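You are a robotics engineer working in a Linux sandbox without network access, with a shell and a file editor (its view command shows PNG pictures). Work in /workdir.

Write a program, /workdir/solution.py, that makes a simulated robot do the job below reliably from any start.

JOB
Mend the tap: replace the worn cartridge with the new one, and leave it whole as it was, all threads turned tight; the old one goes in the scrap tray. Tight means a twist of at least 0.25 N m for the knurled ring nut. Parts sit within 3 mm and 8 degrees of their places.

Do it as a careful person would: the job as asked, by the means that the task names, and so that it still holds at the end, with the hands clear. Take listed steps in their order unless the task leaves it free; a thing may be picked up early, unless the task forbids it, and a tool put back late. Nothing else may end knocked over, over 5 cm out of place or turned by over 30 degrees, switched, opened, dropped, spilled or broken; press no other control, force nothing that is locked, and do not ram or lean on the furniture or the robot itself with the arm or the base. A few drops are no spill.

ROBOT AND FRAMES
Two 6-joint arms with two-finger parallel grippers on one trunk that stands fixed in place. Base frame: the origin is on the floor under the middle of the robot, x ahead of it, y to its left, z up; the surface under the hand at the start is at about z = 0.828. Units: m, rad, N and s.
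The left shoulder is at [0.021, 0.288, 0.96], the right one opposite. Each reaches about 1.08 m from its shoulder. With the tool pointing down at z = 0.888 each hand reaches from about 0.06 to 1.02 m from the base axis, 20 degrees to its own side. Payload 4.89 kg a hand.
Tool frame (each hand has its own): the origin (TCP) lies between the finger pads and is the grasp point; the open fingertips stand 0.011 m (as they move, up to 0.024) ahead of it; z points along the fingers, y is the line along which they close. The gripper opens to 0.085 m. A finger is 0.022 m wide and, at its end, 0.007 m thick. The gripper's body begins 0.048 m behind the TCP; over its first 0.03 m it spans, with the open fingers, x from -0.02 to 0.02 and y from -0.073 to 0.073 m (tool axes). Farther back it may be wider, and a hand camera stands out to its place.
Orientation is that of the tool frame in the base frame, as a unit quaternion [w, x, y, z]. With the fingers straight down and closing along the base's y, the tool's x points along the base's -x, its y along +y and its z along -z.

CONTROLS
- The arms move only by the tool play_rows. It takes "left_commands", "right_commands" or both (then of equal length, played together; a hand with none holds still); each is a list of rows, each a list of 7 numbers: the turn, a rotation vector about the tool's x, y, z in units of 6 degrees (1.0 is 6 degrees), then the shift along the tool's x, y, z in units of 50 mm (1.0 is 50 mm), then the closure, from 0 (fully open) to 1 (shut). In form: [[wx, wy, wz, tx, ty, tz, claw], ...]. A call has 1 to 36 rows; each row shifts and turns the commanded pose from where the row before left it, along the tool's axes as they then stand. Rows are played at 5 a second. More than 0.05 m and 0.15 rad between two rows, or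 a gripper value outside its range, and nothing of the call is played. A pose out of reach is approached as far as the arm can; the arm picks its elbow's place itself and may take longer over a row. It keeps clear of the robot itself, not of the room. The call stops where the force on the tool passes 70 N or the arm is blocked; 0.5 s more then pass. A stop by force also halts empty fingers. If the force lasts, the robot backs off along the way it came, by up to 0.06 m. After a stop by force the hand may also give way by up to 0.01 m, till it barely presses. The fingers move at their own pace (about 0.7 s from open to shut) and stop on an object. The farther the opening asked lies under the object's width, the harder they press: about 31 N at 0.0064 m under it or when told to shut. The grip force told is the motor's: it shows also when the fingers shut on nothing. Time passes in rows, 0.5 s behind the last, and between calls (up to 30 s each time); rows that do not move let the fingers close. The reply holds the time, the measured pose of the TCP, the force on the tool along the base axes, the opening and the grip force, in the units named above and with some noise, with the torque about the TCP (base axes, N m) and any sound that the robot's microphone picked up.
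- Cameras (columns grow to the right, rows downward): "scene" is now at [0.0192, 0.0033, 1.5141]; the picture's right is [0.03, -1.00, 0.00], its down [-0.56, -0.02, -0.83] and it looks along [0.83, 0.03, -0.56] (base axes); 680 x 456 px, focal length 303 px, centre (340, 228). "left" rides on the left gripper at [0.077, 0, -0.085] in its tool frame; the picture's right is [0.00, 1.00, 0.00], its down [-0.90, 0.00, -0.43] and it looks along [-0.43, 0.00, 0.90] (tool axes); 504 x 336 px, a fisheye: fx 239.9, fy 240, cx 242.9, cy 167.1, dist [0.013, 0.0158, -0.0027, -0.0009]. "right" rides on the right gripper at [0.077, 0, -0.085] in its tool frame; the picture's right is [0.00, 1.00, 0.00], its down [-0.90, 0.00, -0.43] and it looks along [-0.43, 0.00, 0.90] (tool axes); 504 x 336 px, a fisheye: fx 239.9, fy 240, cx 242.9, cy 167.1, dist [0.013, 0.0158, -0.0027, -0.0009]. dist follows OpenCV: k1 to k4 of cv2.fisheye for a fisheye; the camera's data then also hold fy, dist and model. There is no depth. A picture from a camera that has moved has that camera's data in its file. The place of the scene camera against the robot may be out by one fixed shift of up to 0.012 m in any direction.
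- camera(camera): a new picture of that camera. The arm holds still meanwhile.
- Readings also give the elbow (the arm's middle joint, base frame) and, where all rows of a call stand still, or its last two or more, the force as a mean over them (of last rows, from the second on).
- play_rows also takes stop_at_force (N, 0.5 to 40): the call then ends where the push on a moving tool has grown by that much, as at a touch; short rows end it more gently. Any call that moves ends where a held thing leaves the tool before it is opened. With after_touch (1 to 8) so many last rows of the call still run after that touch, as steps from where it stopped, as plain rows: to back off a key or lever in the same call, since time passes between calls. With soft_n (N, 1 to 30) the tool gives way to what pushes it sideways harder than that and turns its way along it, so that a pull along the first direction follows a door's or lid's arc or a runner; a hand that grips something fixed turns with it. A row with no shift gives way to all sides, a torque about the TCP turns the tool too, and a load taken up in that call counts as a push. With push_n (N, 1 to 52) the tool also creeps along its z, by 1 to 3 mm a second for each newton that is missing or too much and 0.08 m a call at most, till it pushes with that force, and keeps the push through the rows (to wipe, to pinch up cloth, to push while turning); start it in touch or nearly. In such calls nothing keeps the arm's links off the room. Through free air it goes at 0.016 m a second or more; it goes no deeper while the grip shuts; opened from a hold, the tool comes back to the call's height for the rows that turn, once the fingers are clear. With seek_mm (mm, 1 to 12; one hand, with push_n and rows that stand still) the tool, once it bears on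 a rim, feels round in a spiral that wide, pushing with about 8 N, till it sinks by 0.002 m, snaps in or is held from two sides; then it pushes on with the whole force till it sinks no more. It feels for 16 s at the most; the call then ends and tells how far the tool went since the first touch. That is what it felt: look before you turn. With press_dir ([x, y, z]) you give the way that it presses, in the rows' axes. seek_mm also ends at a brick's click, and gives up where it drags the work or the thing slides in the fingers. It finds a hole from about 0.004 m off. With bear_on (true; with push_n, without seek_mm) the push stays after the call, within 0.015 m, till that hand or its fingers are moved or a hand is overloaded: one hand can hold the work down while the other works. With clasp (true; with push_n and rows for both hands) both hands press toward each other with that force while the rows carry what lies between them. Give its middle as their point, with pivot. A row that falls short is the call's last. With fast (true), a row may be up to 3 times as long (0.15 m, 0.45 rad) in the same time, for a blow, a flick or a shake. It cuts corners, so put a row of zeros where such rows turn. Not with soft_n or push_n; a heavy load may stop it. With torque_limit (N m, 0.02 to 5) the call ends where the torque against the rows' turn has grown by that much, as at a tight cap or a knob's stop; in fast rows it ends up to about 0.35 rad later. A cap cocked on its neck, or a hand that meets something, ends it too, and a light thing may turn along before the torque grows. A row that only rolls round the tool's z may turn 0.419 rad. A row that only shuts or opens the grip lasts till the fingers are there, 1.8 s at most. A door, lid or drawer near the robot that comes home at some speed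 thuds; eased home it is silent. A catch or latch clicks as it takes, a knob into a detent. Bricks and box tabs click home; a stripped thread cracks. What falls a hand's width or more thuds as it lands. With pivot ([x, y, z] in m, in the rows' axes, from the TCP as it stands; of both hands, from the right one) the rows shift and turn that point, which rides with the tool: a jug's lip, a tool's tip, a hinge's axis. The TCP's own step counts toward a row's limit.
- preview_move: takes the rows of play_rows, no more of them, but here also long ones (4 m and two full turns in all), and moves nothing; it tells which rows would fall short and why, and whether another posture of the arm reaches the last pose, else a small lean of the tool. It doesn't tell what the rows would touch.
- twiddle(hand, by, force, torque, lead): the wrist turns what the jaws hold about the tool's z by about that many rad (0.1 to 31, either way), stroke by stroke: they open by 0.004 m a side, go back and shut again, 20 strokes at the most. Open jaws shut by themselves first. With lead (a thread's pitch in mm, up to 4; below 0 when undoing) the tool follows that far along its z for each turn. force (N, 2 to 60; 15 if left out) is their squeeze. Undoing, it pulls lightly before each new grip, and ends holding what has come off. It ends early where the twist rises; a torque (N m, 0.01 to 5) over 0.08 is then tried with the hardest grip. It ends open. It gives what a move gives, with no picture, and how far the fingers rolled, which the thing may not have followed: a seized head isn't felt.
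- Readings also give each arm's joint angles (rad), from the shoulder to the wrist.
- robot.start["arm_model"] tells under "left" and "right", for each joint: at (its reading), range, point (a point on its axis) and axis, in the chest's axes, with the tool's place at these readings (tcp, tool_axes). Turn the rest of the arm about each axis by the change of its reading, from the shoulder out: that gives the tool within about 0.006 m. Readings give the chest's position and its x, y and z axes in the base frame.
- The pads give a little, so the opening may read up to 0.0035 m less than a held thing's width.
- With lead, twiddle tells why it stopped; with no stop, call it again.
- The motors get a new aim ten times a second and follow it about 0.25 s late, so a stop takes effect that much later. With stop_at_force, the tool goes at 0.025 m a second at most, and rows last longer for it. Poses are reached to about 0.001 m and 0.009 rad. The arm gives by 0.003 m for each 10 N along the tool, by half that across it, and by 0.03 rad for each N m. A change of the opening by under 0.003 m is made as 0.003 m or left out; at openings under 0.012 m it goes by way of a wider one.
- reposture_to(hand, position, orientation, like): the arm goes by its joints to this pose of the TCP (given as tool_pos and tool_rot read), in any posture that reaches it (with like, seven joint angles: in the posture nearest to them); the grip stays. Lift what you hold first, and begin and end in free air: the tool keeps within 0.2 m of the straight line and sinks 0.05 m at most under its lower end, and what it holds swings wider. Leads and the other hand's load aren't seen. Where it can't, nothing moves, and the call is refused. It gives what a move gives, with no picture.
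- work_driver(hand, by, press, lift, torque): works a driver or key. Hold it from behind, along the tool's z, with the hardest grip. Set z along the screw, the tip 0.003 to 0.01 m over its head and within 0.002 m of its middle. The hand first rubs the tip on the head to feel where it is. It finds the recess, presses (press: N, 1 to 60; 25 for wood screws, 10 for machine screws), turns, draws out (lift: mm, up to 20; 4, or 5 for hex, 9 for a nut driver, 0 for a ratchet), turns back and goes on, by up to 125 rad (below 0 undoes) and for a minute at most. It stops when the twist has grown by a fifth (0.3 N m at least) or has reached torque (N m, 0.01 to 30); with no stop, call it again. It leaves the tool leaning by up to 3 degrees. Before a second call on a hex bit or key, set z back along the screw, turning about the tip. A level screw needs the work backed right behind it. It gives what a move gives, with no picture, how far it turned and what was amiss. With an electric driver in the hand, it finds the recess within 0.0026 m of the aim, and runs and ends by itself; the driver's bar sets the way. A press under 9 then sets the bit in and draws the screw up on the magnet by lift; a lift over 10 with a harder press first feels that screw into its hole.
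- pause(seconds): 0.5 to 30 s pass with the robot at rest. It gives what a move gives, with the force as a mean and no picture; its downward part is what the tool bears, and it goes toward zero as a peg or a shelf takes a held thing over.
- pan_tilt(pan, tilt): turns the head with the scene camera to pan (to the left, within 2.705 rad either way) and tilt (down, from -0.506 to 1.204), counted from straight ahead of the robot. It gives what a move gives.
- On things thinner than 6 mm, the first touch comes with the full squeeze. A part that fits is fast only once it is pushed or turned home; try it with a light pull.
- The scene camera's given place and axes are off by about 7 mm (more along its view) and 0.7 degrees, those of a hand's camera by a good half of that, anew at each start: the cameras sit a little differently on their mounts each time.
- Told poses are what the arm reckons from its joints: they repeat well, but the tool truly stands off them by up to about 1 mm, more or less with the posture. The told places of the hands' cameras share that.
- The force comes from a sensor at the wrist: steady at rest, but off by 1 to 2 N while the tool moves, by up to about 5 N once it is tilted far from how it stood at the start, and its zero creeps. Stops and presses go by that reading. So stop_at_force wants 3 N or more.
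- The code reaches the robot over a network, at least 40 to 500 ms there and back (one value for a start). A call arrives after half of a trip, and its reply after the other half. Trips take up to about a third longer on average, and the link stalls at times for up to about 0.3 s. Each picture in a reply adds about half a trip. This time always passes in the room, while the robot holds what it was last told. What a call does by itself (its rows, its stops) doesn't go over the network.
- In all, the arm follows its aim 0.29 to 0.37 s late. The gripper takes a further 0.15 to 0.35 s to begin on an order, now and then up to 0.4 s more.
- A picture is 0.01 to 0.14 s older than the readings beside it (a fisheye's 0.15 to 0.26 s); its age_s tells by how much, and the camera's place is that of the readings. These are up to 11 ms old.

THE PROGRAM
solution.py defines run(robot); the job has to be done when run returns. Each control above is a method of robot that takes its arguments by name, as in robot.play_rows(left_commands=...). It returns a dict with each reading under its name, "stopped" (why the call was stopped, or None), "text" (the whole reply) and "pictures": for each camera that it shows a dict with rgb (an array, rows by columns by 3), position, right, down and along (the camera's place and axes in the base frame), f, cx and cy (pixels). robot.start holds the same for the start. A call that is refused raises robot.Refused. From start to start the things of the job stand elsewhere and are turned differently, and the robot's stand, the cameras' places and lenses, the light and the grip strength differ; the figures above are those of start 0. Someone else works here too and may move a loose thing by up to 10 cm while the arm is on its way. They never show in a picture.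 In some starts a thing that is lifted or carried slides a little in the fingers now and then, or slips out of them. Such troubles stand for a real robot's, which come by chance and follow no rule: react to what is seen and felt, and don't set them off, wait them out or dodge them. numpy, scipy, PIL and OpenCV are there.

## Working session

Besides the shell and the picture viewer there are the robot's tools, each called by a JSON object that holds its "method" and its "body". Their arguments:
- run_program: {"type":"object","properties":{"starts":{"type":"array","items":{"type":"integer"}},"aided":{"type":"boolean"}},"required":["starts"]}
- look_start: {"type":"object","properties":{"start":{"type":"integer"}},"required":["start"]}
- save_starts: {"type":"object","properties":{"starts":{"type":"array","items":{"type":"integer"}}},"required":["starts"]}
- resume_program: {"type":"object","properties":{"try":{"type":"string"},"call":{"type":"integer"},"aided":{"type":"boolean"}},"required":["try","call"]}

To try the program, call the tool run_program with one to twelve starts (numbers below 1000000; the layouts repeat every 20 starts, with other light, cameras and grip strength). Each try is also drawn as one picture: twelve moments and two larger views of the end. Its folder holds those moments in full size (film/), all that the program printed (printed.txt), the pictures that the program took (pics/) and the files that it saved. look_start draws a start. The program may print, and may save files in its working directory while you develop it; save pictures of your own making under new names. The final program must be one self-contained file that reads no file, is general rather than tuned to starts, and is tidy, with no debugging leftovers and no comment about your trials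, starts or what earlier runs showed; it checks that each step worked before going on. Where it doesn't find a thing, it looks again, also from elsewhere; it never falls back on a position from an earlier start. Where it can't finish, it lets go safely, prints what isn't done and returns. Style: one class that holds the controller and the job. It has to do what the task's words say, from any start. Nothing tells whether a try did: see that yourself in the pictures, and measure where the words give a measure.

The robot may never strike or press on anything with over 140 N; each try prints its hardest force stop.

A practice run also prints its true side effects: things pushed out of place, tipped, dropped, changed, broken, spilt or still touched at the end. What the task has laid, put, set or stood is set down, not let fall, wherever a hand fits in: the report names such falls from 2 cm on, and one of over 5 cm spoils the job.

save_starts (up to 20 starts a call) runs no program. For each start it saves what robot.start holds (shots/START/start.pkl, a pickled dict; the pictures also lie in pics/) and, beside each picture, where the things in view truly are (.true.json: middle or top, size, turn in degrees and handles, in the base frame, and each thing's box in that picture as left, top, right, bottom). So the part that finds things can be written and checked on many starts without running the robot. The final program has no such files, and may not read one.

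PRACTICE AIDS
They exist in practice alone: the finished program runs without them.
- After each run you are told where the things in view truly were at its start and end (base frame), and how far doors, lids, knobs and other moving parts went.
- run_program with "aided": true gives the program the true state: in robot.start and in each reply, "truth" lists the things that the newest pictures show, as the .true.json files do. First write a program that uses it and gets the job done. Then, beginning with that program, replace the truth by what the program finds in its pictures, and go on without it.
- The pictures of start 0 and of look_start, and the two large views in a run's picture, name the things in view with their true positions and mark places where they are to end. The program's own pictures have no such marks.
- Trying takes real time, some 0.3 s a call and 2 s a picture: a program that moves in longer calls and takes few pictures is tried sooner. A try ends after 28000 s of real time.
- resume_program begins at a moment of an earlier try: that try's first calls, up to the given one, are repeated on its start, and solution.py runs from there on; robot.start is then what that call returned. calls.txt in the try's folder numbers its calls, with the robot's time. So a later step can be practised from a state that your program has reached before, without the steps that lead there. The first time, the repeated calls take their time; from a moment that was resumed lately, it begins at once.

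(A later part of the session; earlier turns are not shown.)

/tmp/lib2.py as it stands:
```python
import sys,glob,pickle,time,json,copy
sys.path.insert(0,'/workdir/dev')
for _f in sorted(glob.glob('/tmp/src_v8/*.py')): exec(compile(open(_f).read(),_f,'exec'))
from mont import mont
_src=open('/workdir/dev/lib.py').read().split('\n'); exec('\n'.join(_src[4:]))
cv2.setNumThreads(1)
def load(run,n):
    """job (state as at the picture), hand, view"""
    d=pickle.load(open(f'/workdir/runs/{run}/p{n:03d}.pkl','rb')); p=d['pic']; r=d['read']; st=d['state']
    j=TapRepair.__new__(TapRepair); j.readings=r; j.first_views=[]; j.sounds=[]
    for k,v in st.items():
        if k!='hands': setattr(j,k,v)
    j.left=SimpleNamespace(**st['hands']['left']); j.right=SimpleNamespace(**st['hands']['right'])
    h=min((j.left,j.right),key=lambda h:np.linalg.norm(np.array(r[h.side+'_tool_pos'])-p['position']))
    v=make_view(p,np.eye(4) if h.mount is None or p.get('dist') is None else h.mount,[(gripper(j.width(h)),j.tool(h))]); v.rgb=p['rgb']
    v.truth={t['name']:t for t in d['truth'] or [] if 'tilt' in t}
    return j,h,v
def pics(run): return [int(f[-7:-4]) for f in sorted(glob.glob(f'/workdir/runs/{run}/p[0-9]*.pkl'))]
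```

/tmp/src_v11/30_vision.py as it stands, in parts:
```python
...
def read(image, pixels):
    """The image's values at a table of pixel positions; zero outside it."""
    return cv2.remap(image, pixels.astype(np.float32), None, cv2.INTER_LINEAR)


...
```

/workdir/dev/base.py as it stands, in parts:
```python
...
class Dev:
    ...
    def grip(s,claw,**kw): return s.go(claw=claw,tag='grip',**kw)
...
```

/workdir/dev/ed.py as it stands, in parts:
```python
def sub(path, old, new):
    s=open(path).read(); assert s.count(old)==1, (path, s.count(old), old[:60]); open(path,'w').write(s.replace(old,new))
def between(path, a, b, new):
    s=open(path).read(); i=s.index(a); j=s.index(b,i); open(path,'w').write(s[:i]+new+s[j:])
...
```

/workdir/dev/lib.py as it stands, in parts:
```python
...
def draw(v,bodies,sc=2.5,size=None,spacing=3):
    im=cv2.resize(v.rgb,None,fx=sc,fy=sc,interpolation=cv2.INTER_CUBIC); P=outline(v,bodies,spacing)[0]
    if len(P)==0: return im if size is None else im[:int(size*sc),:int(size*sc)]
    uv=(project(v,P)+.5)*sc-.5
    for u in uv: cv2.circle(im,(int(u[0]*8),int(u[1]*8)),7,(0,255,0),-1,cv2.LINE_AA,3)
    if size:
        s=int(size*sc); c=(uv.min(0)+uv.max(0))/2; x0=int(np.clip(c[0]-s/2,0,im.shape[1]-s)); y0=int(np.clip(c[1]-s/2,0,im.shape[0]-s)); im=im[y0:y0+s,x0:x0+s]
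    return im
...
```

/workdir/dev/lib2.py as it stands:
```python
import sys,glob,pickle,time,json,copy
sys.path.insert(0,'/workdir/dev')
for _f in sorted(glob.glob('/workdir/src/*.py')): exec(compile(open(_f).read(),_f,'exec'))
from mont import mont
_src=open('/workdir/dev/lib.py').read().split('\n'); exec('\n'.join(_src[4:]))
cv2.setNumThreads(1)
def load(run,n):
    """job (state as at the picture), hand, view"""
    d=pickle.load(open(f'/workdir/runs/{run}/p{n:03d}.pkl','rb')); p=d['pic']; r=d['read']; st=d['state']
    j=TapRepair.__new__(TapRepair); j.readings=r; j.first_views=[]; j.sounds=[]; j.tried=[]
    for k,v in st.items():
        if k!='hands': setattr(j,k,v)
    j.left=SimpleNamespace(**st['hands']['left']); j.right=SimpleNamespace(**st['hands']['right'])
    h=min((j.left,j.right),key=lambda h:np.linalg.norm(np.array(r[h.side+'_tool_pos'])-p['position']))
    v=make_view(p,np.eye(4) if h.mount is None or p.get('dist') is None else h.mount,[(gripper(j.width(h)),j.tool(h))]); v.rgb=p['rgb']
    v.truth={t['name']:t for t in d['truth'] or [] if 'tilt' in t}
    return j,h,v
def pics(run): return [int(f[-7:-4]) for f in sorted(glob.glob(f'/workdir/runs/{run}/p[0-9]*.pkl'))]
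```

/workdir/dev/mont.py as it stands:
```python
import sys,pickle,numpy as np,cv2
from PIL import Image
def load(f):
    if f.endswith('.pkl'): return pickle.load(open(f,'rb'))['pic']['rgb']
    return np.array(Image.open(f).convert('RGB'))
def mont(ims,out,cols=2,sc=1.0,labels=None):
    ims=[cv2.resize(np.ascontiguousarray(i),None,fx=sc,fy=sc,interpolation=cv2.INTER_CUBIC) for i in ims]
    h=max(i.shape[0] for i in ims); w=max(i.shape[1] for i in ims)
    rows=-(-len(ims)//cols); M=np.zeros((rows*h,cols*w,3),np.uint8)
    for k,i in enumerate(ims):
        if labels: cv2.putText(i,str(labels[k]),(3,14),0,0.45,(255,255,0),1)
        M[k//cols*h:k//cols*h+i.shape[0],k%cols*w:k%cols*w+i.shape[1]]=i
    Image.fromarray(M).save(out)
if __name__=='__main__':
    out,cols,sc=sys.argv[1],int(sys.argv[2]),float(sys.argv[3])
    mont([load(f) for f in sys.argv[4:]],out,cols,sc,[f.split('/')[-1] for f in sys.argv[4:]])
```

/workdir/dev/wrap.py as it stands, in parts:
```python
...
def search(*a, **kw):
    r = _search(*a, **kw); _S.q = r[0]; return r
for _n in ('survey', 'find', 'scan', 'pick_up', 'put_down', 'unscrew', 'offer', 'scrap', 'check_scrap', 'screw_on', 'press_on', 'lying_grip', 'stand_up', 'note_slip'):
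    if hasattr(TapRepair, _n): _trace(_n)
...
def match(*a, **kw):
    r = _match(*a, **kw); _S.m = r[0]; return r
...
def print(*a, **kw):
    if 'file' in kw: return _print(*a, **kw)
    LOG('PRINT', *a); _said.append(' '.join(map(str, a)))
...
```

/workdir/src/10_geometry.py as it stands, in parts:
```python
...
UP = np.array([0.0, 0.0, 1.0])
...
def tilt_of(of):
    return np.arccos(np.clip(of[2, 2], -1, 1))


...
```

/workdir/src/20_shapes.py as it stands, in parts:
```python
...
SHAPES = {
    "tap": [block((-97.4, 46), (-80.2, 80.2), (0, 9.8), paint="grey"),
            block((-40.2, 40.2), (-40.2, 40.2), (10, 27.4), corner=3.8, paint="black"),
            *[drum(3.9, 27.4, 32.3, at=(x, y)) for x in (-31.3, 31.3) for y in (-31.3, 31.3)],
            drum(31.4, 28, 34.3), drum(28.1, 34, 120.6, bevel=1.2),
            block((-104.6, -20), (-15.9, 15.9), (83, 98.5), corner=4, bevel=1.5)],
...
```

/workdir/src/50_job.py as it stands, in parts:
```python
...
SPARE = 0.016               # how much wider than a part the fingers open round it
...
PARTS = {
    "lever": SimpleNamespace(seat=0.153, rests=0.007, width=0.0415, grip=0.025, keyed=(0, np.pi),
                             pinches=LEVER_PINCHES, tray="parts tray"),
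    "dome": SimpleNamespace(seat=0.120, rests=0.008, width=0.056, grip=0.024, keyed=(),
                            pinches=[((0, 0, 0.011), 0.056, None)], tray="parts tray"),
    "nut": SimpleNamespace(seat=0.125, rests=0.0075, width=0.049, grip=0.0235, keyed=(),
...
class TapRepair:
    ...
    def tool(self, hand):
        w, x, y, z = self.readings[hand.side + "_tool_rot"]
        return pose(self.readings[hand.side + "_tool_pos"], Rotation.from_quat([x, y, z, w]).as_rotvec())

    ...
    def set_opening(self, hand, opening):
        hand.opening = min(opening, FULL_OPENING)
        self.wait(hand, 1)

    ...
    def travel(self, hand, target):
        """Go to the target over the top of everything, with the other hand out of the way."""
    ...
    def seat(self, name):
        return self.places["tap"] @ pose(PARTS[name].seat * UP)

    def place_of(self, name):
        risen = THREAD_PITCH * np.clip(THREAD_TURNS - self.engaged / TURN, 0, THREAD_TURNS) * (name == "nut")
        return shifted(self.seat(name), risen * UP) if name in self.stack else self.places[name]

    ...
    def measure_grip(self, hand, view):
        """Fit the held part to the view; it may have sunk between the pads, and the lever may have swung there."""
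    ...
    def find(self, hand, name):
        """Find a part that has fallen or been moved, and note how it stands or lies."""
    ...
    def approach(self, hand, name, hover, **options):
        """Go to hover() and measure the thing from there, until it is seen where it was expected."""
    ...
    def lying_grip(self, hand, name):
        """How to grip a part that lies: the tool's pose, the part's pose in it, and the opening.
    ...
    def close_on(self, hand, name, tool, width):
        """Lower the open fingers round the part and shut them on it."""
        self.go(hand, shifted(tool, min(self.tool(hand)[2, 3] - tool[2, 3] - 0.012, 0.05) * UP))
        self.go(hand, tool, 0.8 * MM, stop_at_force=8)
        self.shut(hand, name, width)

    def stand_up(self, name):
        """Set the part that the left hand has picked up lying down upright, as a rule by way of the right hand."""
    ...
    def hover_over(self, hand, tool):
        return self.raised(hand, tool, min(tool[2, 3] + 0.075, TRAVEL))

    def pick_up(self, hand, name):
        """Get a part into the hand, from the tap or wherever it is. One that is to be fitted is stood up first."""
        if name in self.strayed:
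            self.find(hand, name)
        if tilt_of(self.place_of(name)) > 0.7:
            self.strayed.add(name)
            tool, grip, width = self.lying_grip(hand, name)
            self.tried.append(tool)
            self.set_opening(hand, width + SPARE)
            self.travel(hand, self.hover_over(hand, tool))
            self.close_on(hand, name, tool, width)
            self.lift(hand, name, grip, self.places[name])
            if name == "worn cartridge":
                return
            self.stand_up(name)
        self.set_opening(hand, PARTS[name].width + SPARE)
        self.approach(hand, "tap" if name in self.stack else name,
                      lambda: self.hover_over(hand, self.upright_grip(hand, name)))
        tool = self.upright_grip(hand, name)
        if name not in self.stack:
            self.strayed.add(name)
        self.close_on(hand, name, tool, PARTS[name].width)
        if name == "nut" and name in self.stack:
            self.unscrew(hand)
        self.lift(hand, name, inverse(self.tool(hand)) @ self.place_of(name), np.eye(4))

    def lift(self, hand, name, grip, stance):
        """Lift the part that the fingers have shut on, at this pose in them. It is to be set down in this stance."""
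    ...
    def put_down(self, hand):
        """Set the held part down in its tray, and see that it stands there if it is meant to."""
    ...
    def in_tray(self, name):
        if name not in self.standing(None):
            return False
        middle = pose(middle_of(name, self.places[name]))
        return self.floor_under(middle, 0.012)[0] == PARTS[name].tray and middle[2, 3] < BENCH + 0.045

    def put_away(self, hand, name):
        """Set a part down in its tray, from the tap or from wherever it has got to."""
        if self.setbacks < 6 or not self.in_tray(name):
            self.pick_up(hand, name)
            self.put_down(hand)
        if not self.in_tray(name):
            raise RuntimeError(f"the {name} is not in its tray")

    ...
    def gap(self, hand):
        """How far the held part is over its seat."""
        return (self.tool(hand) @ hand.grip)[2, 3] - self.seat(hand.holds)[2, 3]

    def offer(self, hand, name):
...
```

View /workdir/runs/045_start201/film.png

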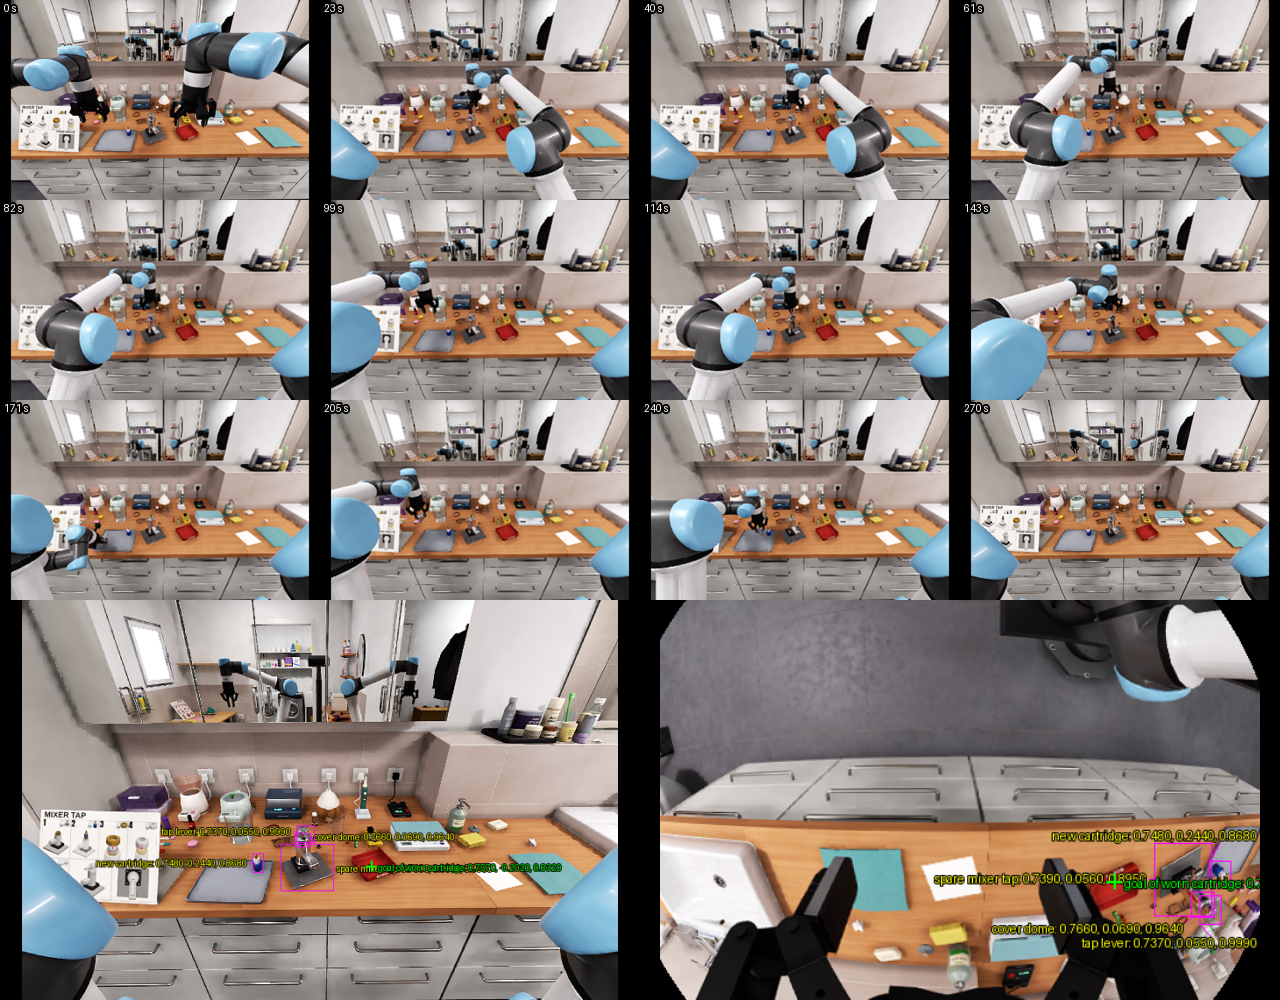

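```bash
cd /workdir && grep -n -B32 -A12 "!! the new cartridge does not go" runs/044_start211/log.txt | cut -c1-200; echo; echo ------; grep -n -B42 -A22 "!! the dome does not come" runs/044_start214/log.txt | cut -c1-200
```

```text
165-208 t396    . l 2 stop_a=8 at [483.1 133.2 909.5] F [ 0.8  0.3 -0.6] Tz 0.01 w28.1  
166-210 t399    . l 5 stop_a=20 at [482.4 133.2 921.6] F [ 0.9  0.  -1.3] Tz -0.03 w12.1  
167-211 t401    . l 2 stop_a=10 at [483.2 133.1 945.5] F [ 0.1  0.3 -1.6] Tz -0.03 w12.1  
168-212 t403    . l 2 stop_a=10 at [483.1 133.2 969.7] F [ 0.1  0.4 -1.4] Tz -0.04 w12.1  
169-213 t405   . l 7 at [513.1   6.4 969.8] F [ 0.2  0.3 -1.5] Tz -0.02 w12.1  
170-214 t407   . l 5 at [ 512.8    6.9 1052.3] F [ 0.5  0.1 -1.6] Tz -0.02 w12.1  
171-215 t412   . l 21 at [ 530.7  -70.5 1052.5] F [ 0.5  0.3 -1.7] Tz 0.0 w12.1  
172-217 t413   = measure_grip left new cartridge q0.42 grip [-0.3 -0.3 74.2] [0.1 0.2] err [-0.4 -0.5  3.3] yaw -0.3 tilt 0.2/0 PRIOR [-0.4 -0.6 -0.1] yaw -0.4 tilt 0.1/0 cpu0
173-217 t413   = measure tap True q0.65 err [0.6 1.3 0.5] yaw -0.3 tilt 0.0/0 cpu0
174-218 t414   . l 1 at [ 532.5  -68.8 1041.9] F [ 0.9  0.8 -1.1] Tz 0.01 w12.1  
175-218 t414   = gap left 39.7 cpu0
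176-219 t419   . l 21 stop_a=6 at [ 532.   -69.8 1005.6] F [ 0.4  0.2 -0.1] Tz 0.0 w12.1 the force on the tool changed by a 
177-219 t419   = gap left 3.4 cpu0
178-219 t419   = gap left 3.4 cpu0
179-220 t420   . l 6 stop_a=6 at [ 531.9  -69.6 1005.6] F [ 0.8 -0.1  0.2] Tz 0.0 w12.1 the force on the tool changed by a 
180-220 t420   = gap left 3.4 cpu0
181-222 t421   = measure_grip left new cartridge q0.31 grip [-0.4 -0.2 73.7] [0.1 0.1] err [ 0.6 -0.7  3.9] yaw -0.1 tilt 0.1/1 PRIOR [ 0.7 -0.8  3.4] yaw -0.3 tilt 0.1/1 cpu0
182-222 t421   = gap left 3.9 cpu0
183-223 t422   . l 6 stop_a=6 at [ 531.9  -69.7 1005.6] F [0.9 0.5 0. ] Tz 0.0 w12.1 the force on the tool changed by a 
184-223 t422   = gap left 3.9 cpu0
185-224 t429   . l 8 push_n=8 seek_m=4 at [ 532.2  -71.2 1005.8] F [0.3 1.2 0.3] Tz 0.01 w12.1 it sank and bears again, or is hel 
186-224 t429   = gap left 4.1 cpu0
187-225 t430   . l 6 stop_a=6 at [ 532.1  -71.1 1005.8] F [ 0.8  0.8 -0.5] Tz 0.01 w12.1 the force on the tool changed by a 
188-225 t430   = gap left 4.1 cpu0
189-226 t431   . l 1 push_n=5 torque=0.2 at [ 532.5  -70.9 1005.5] F [0.  4.  3.6] Tz -0.11 w12.1  
190-226 t431   = gap left 3.8 cpu0
191-227 t433   . l 6 stop_a=6 at [ 532.5  -70.8 1005.5] F [ 0.7  1.2 -0.2] Tz -0.04 w12.1 the force on the tool changed by a 
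192-227 t433   = gap left 3.8 cpu0
193-228 t434   . l 2 push_n=5 torque=0.2 at [ 531.9  -71.6 1005.6] F [-3.1  2.8  8.3] Tz 0.14 w12.1  
194-228 t434   = gap left 3.9 cpu0
195-229 t435   . l 6 stop_a=6 at [ 532.   -71.6 1005.6] F [-2.   2.3  0.4] Tz 0.07 w12.1 the force on the tool changed by a 
196-229 t435   = gap left 3.9 cpu0
197:229 t435   !! the new cartridge does not go onto its seat
198-229 t435  PRINT Trouble while trying to put in the new cartridge: the new cartridge does not go onto its seat
199-230 t437  . l 1 stop_a=18 at [ 532.3  -71.5 1041.8] F [ 0.7  0.6 -1.8] Tz -0.03 w12.1  
200-230 t437  > put_down left
201-231 t439   . l 1 at [ 532.3  -71.6 1051.7] F [ 0.6  0.2 -1.6] Tz -0.05 w12.1  
202-232 t440   . l 6 at [ 491.4   20.  1051.9] F [ 0.5  0.6 -1.6] Tz 0.0 w12.1  
203-233 t442   . l 3 at [491.5  20.5 993.2] F [-0.3  0.1 -1.4] Tz -0.02 w12.1  
204-234 t444   . l 6 at [445.4 120.3 992.2] F [-0.2  0.1 -1.7] Tz -0.02 w12.1  
205-236 t445   = measure_grip left new cartridge q0.40 grip [-0.4 -0.  73.3] [0.2 0.1] err [-0.7 -0.8  3.8] yaw 1.2 tilt 0.1/0 PRIOR [-0.6 -0.9  3.4] yaw 1.2 tilt 0.2/0 cpu0
206-236 t445   = measure parts tray True q0.75 err [2.4 2.1 0.5] yaw -0.0 tilt 0.0/0 cpu0
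207-237 t446   . l 1 at [447.2 122.1 992.9] F [ 0.3  0.4 -1.5] Tz 0.0 w12.1  
208-238 t448   . l 6 at [446.9 122.  927.2] F [ 0.4  0.9 -1.3] Tz 0.0 w12.1  
209-239 t451   . l 18 stop_a=3.5 at [447.  121.9 909.4] F [0.6 0.2 0. ] Tz 0.01 w12.1 the force on the tool changed by a 

------
23- 35 t 67    = measure tap True q0.67 err [ 1.4 -0.9 -3.9] yaw -0.1 tilt 0.0/0 cpu1
24- 36 t 72    . l 21 at [ 641.7  -50.8 1066.3] F [0.3 0.1 0.7] Tz 0.0 w85.2  
25- 39 t 77    . l 12 at [ 641.8  -50.8 1067.2] F [ 0.4  0.2 -0.1] Tz -0.01 w85.2  
26- 42 t 81    . l 10 at [ 641.8  -50.9 1067.3] F [ 0.3  0.  -0.5] Tz 0.0 w85.2  
27- 45 t 83    . l 4 at [ 642.   -49.9 1066.7] F [-0.6 -0.4  0.1] Tz -0.02 w85.2  
28- 48 t 88    . l 12 at [ 642.4  -51.2 1067. ] F [ 0.2 -0.1  0.2] Tz -0.01 w85.2  
29- 51 t 92    . l 14 at [ 628.3  225.3 1092.9] F [ 0.6 -0.4  0.1] Tz 0.0 w85.2  
30- 53 t 94    = measure parts tray True q0.82 err [ 2.  -0.8 -3.1] yaw -0.5 tilt 0.0/0 cpu0
31- 53 t 94   = calibrate left parts tray [ 1.5 -0.1 -3. ] [-3.6 -1.9 -3. ] err [ 0.9 -0.1  0.5] yaw -0.4 tilt 0.0/0 cpu4
32- 53 t 94   = spot new cartridge True q0.62 (array([643.3, 148.9, 832. ]), 'err [ 1.8 -0.1  0. ] yaw -34.7 tilt 0.0/0') cpu0
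33- 53 t 94  > pick_up left lever
34- 55 t100   . l 7 at [ 639.3  -50.9 1053. ] F [ 0.4  0.7 -0.4] Tz 0.0 w57.2  
35- 57 t101   = measure tap True q0.67 err [1.5 0.2 0.5] yaw -0.5 tilt 0.0/0 cpu1
36- 58 t103   . l 1 at [ 643.   -49.6 1040.5] F [0.2 0.1 0.5] Tz 0.0 w57.2  
37- 59 t105   . l 1 stop_a=8 at [ 641.9  -50.1 1006.1] F [-0.1  0.1  0.1] Tz 0.0 w57.2  
38- 60 t107   . l 1 at [ 641.8  -49.8 1006.1] F [-0.3  0.   0.3] Tz -0.01 w41.6  pop
39- 61 t109   . l 5 stop_a=20 at [ 641.9  -49.9 1018.7] F [ 0.2 -0.1 -1.8] Tz -0.03 w41.6  
40- 62 t110   . l 1 stop_a=10 at [ 641.6  -49.9 1029.6] F [-0.1  0.  -0.9] Tz -0.01 w41.6  
41- 63 t111   . l 1 stop_a=10 at [ 641.9  -49.9 1039.1] F [ 0.2  0.  -1.6] Tz -0.02 w41.6  
42- 63 t111  > put_down left
43- 64 t112   . l 1 at [ 642.   -49.9 1051.8] F [-0.1  0.  -1.6] Tz -0.02 w41.6  
44- 65 t114   . l 6 at [ 634.9   67.3 1052.7] F [ 0.1 -0.3 -1. ] Tz -0.02 w41.6  
45- 66 t116   . l 6 at [635.3  67.1 946.6] F [-0.1  0.1 -0.7] Tz 0.0 w41.6  
46- 67 t119   . l 12 at [623.2 297.7 947.7] F [-0.2 -0.4 -1.2] Tz -0.01 w41.6  
47- 69 t120   = measure_grip left lever q0.61 grip [-0.3  0.  25.8] [ 0.1 -0.2] err [ 1.6  1.  -0.6] yaw -0.2 tilt 0.2/0 PRIOR [1.6 0.9 0. ] yaw -0.3 tilt 0.2/0 cpu0
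48- 69 t120   = measure parts tray True q0.76 err [ 2.6 -0.1  0.5] yaw -0.0 tilt 0.0/0 cpu0
49- 70 t121   . l 1 at [624.1 294.7 947.6] F [-0.1 -0.1 -1.1] Tz 0.0 w41.6  
50- 71 t123   . l 6 at [622.9 295.  882.8] F [ 0.2  0.1 -1. ] Tz -0.01 w41.6  
51- 72 t126   . l 18 stop_a=3.5 at [623.7 295.2 858.2] F [0.5 0.  1.1] Tz 0.0 w41.6 the force on the tool changed by a 
52- 74 t129   . l 5 at [623.2 294.9 898. ] F [ 0.4  0.  -0.3] Tz -0.03 w57.2  
53- 75 t130   . l 1 at [623.2 295.2 927.8] F [-0.1 -0.4 -0.4] Tz -0.02 w57.2  
54- 77 t131   = measure lever True q0.72 err [ 0.  -0.1  0.5] yaw -0.4 tilt 0.0/0 cpu0
55- 78 t134  . l 2 stop_a=18 at [622.7 294.9 983.2] F [ 0.   0.2 -0.1] Tz -0.02 w57.2  
56- 78 t134  > pick_up left dome
57- 80 t137   . l 2 at [ 622.6  294.7 1051.9] F [ 0.  -0.3  0.1] Tz -0.02 w72.4  
58- 81 t139   . l 9 at [ 642.6  -49.7 1052.2] F [-0.4 -0.1 -0.1] Tz -0.01 w72.4  
59- 82 t140   . l 1 at [ 643.2  -49.7 1046.8] F [-0.4  0.3  0.4] Tz -0.02 w72.4  
60- 84 t141   = measure tap True q0.68 err [0.9 0.1 0.5] yaw -0.7 tilt 0.0/0 cpu0
61- 85 t143   . l 1 at [ 641.2  -50.5 1022.2] F [0.6 0.  0.6] Tz -0.01 w72.4  
62- 86 t145   . l 2 stop_a=8 at [641.8 -49.6 972.2] F [0.2 0.3 0.6] Tz -0.02 w72.4  
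63- 87 t148   . l 1 at [641.8 -49.8 972.7] F [0.1 0.4 3.4] Tz -0.02 w56.0  pop
64- 88 t149   . l 5 stop_a=20 at [641.8 -50.4 972.8] F [-1.  -2.1 -0.8] Tz -0.01 w56.0 the force on the tool changed by a snap
65: 89 t151   !! the dome does not come free
66- 89 t151  PRINT Trouble while trying to take off the dome: the dome does not come free
67- 90 t154  . l 2 stop_a=18 at [ 641.7  -49.3 1028.7] F [-0.1  0.4 -0.5] Tz -0.02 w72.0  
68- 90 t154  > pick_up left dome
69- 92 t155   . l 1 at [ 642.   -49.4 1051.8] F [ 0.4 -0.1 -0.1] Tz -0.02 w72.0  
70- 93 t157   . l 7 at [ 641.6  -50.6 1051.7] F [-0.3  0.1  0.2] Tz -0.02 w72.0  
71- 94 t158   . l 1 at [ 641.7  -50.5 1047.2] F [ 0.  -0.1  0.6] Tz -0.01 w72.0  
72- 96 t159   = measure tap True q0.69 err [0.9 0.3 0.5] yaw -0.1 tilt 0.0/0 cpu0
73- 97 t161   . l 1 at [ 641.6  -49.4 1021.8] F [0.2 0.  0.7] Tz 0.0 w72.0  
74- 98 t164   . l 2 stop_a=8 at [640.8 -49.3 971.8] F [ 0.  -0.5  0.7] Tz -0.01 w72.0  
75-100 t167   . l 5 stop_a=20 at [641.4 -49.9 984.5] F [ 0.1  0.1 -0.9] Tz -0.02 w56.8  pop
76-101 t169   . l 2 stop_a=10 at [ 641.3  -49.6 1007.8] F [ 0.2  0.4 -0.8] Tz -0.03 w56.8  
77-102 t171   . l 2 stop_a=10 at [ 641.5  -49.7 1032.6] F [ 0.3 -0.2 -0.6] Tz -0.02 w56.8  
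78-102 t171  > put_down left
79-103 t172   . l 1 at [ 640.9  -49.5 1051.9] F [ 0.6 -0.2  0. ] Tz -0.02 w56.8  
80-104 t174   . l 6 at [ 608.4   58.  1052.6] F [ 0.6 -0.5  0.1] Tz -0.02 w56.8  
81-105 t176   . l 6 at [607.4  57.8 945.4] F [0.5 0.4 0.5] Tz -0.01 w56.8  
82-106 t178   . l 7 at [569.3 182.5 945.6] F [ 0.4 -0.2 -0.5] Tz -0.02 w56.8  
83-108 t179   = measure_grip left dome q0.61 grip [-0.1  0.  23.1] [ 0.1 -0.1] err [0.9 0.4 1.4] yaw 0.1 tilt 0.4/0 PRIOR [0.9 0.5 0.1] yaw 0.1 tilt 0.4/0 cpu0
84-108 t179   = measure parts tray True q0.73 err [ 2.5 -1.   0.5] yaw -1.3 tilt 0.0/0 cpu0
85-109 t181   . l 6 at [ 568.7  182.4 1052.5] F [ 0.1  0.  -0.6] Tz -0.02 w56.8  
86-110 t183   . l 6 at [ 675.1  228.  1051.8] F [ 0.  -0.1  0. ] Tz -0.02 w56.8  
87-111 t185   . l 6 at [675.  227.8 945.2] F [-0.1 -0.2  0.2] Tz -0.01 w56.8  
```

```bash
cd /workdir && python - <<'E'
import re,glob,numpy as np
rows=[]
for f in sorted(glob.glob('runs/0[34]*/log.txt')):
    for l in open(f):
        m=re.search(r'^\s*(\d+) t.*= measure_grip (left|right) (.*) q([\d.]+) grip \[(.*?)\] \[(.*?)\] err \[(.*?)\].*tilt ([\d.]+)/(\d+) PRIOR \[(.*?)\]',l)
        if m: rows.append((f.split('/')[1],int(m[1]),m[3],float(m[4]),np.array(m[7].split(),float),int(m[9]),np.array(m[10].split(),float)))
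for name in ('new cartridge','worn cartridge','nut','dome','lever'):
    R=[r for r in rows if r[2]==name and r[5]<5]
    z=np.array([r[4][2] for r in R]); p=np.array([r[6][2] for r in R])
    print(name,len(R),'post z pct',np.percentile(z,[1,5,50,95,99]).round(1),'prior',np.percentile(p,[1,5,50,95,99]).round(1))
    for r in R:
        if abs(r[4][2])>2.0 and abs(r[6][2])<abs(r[4][2])-1.5: print('   ',r[0],r[1],r[3],r[4],r[6])
E
```

```text
new cartridge 57 post z pct [-1.3 -0.9  0.7  2.4  3.8] prior [-0.8 -0.7  0.1  3.4  7.2]
    037_start50 205 0.46 [ 0.1 -0.6  2.2] [ 0.2 -1.   0.4]
    040_start70 199 0.58 [-0.7 -0.1  2.1] [-0.6 -0.2  0.3]
    044_start211 217 0.42 [-0.4 -0.5  3.3] [-0.4 -0.6 -0.1]
worn cartridge 13 post z pct [-0.1  0.1  1.   1.4  1.6] prior [-1.  -0.8 -0.1  0.4  0.5]
nut 120 post z pct [-0.3 -0.1  0.8  1.7  2.1] prior [-0.8 -0.5  0.   0.7  4.4]
    037_start54 228 0.55 [-0.1  0.2  2.3] [0.  0.4 0.6]
    040_start62 143 0.47 [-0.7 -0.2  2.1] [-0.4 -0.6  0.5]
dome 112 post z pct [0.2 0.3 1.  1.7 1.9] prior [-2.4 -0.8  0.   0.6  5.5]
    044_start203 98 0.51 [0.4 0.3 2.2] [0.4 0.  0.4]
lever 111 post z pct [-1.1 -0.6  0.3  1.2  2.4] prior [-0.9 -0.6  0.2  1.6  2.8]
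```

```bash
cd /workdir && export OMP_NUM_THREADS=1 OPENBLAS_NUM_THREADS=1 && cat > dev/t11.py <<'E'
exec(open('/workdir/dev/lib2.py').read())
j,h,v=load('044_start211',217)
T=j.tool(h); held=T@h.grip; sh=SHAPES[h.holds]
sl=np.outer(np.arange(-12,13)*.0005,UP)
print(match(v,[(sh,held)],sl,0)); print(match(v,[(sh,held)],sl,1.2))
a=draw(v,[(sh,held)],6,110)
j.measure_grip(h,v); print(h.grip[:3,3])
mont([a,draw(v,[(sh,T@h.grip)],6,110)],'view/a.png',2)
E
python dev/t11.py
```

```text
[0.21 0.2  0.2  0.19 0.18 0.18 0.18 0.18 0.18 0.19 0.2  0.21 0.23 0.25 0.28 0.31 0.34 0.36 0.38 0.39 0.38 0.36 0.35 0.34 0.32]
[0.26 0.26 0.25 0.25 0.25 0.25 0.25 0.25 0.26 0.27 0.28 0.3  0.31 0.33 0.36 0.38 0.4  0.43 0.44 0.45 0.45 0.44 0.43 0.41 0.39]
[-0.   -0.    0.07]
```

View /workdir/view/a.png

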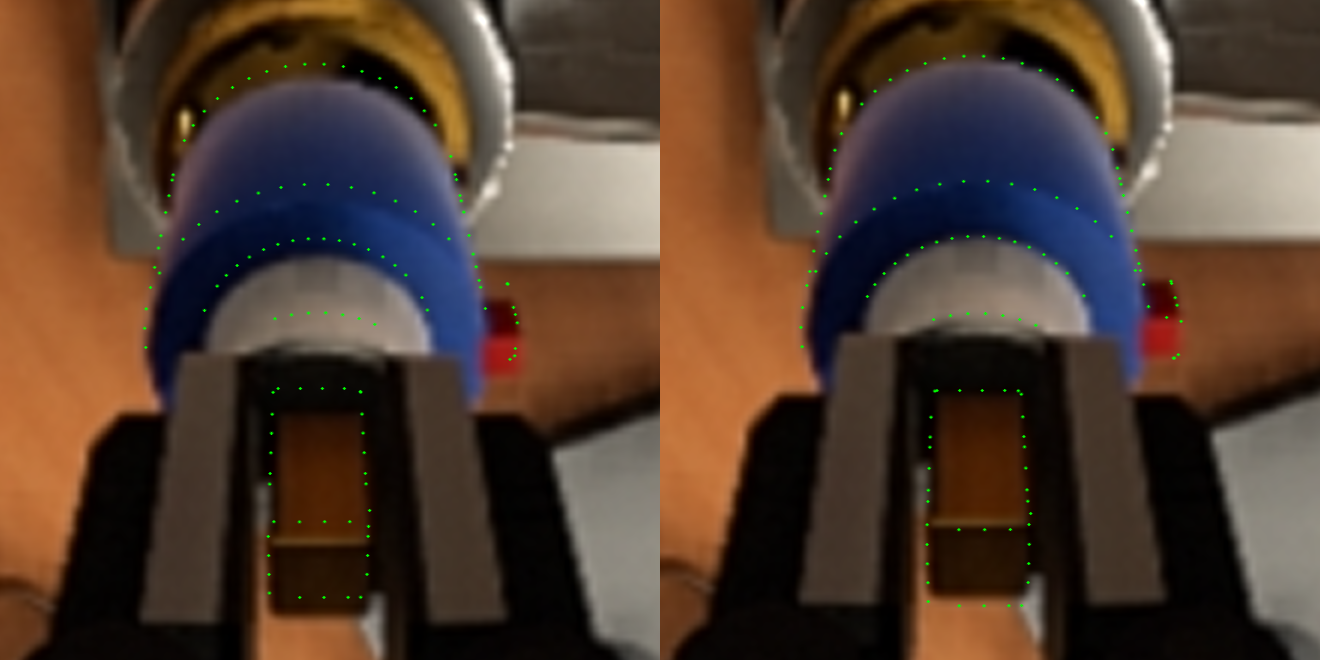

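```bash
cd /workdir && export OMP_NUM_THREADS=1 OPENBLAS_NUM_THREADS=1 && cat > /tmp/e.py <<'E'
exec(open('dev/ed.py').read())
sub(J,'''        """How far the held part is over its seat."""
        return (self.tool(hand) @ hand.grip)[2, 3] - self.seat(hand.holds)[2, 3]
''','''        """How far the held part is over its seat. It may have sunk in the fingers, but it cannot have risen."""
        tool, name = self.tool(hand), hand.holds
        return min((tool @ hand.grip)[2, 3], tool[2, 3] - PARTS[name].grip) - self.seat(name)[2, 3]
''')
between(J,'    def pick_up(self, hand, name):','        self.set_opening(hand, PARTS[name].width + SPARE)\n        self.approach(hand, "tap" if','''    def recover(self, hand, name):
        """Find a part if it has strayed, and set it down in its tray if it lies. Tells whether it lay."""
        if name in self.strayed:
            self.find(hand, name)
        if tilt_of(self.place_of(name)) < 0.7:
            return False
        self.strayed.add(name)
        tool, grip, width = self.lying_grip(hand, name)
        self.tried.append(tool)
        self.set_opening(hand, width + SPARE)
        self.travel(hand, self.hover_over(hand, tool))
        self.close_on(hand, name, tool, width)
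        self.lift(hand, name, grip, self.places[name])
        if name == "worn cartridge":
            self.put_down(hand)
        else:
            self.stand_up(name)
        return True

    def pick_up(self, hand, name):
        """Get a part that stands into the hand, from the tap or wherever it is."""
''')
sub(J,'''        if self.setbacks < 6 or not self.in_tray(name):
            self.pick_up(hand, name)''','''        if (self.setbacks < 6 or not self.in_tray(name)) and not self.recover(hand, name):
            self.pick_up(hand, name)''')
sub(J,'''        self.pick_up(hand, name)
        self.approach(hand, "tap", lambda''','''        self.recover(hand, name)
        self.pick_up(hand, name)
        self.approach(hand, "tap", lambda''')
sub(W,"'stand_up', 'note_slip'","'stand_up', 'recover', 'note_slip'")
E
python /tmp/e.py && ./mk.sh && grep -n "pick_up\|recover" src/50_job.py; cp -r src /tmp/src_v12; cat dev/judge.py
```

```text
1584 solution.py
690:    def recover(self, hand, name):
709:    def pick_up(self, hand, name):
800:        if (self.setbacks < 6 or not self.in_tray(name)) and not self.recover(hand, name):
801:            self.pick_up(hand, name)
857:        self.recover(hand, name)
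858:        self.pick_up(hand, name)
import sys,json,glob,re,numpy as np
for run in sys.argv[1:]:
    L=[json.loads(l) for l in open(run+'/truth.jsonl')]; first={}; last={}
    for r in L:
        for k,v in r['things'].items(): first.setdefault(k,v); last[k]=v
    out=[]
    for k in ('cover dome','tap lever','spare mixer tap','scrap tray','tap parts tray'):
        a,b=np.array(first[k]),np.array(last[k]); out.append('%s %.0fmm %.0fdeg'%(k.split()[-1][:5],1e3*np.linalg.norm(a[:3]-b[:3]),abs((a[3]-b[3]+180)%360-180) if 'dome' not in k else 0))
    w,s=np.array(last['worn cartridge']),np.array(last['scrap tray']); out.append('worn %.0fmm z%.3f'%(1e3*np.linalg.norm(w[:2]-s[:2]),w[2]))
    log=open(run+'/log.txt').read()
    print(run.split('/')[-1],'|'.join(out),'t%.0f'%L[-1]['t']); 
    for m in re.findall(r'(\d+) t\s*\d+\s+PRINT (?:Trouble while trying to )?(.*)',log):
        if 'mended' not in m[1] and 'is tight' not in m[1]: print('     ',*m)
```

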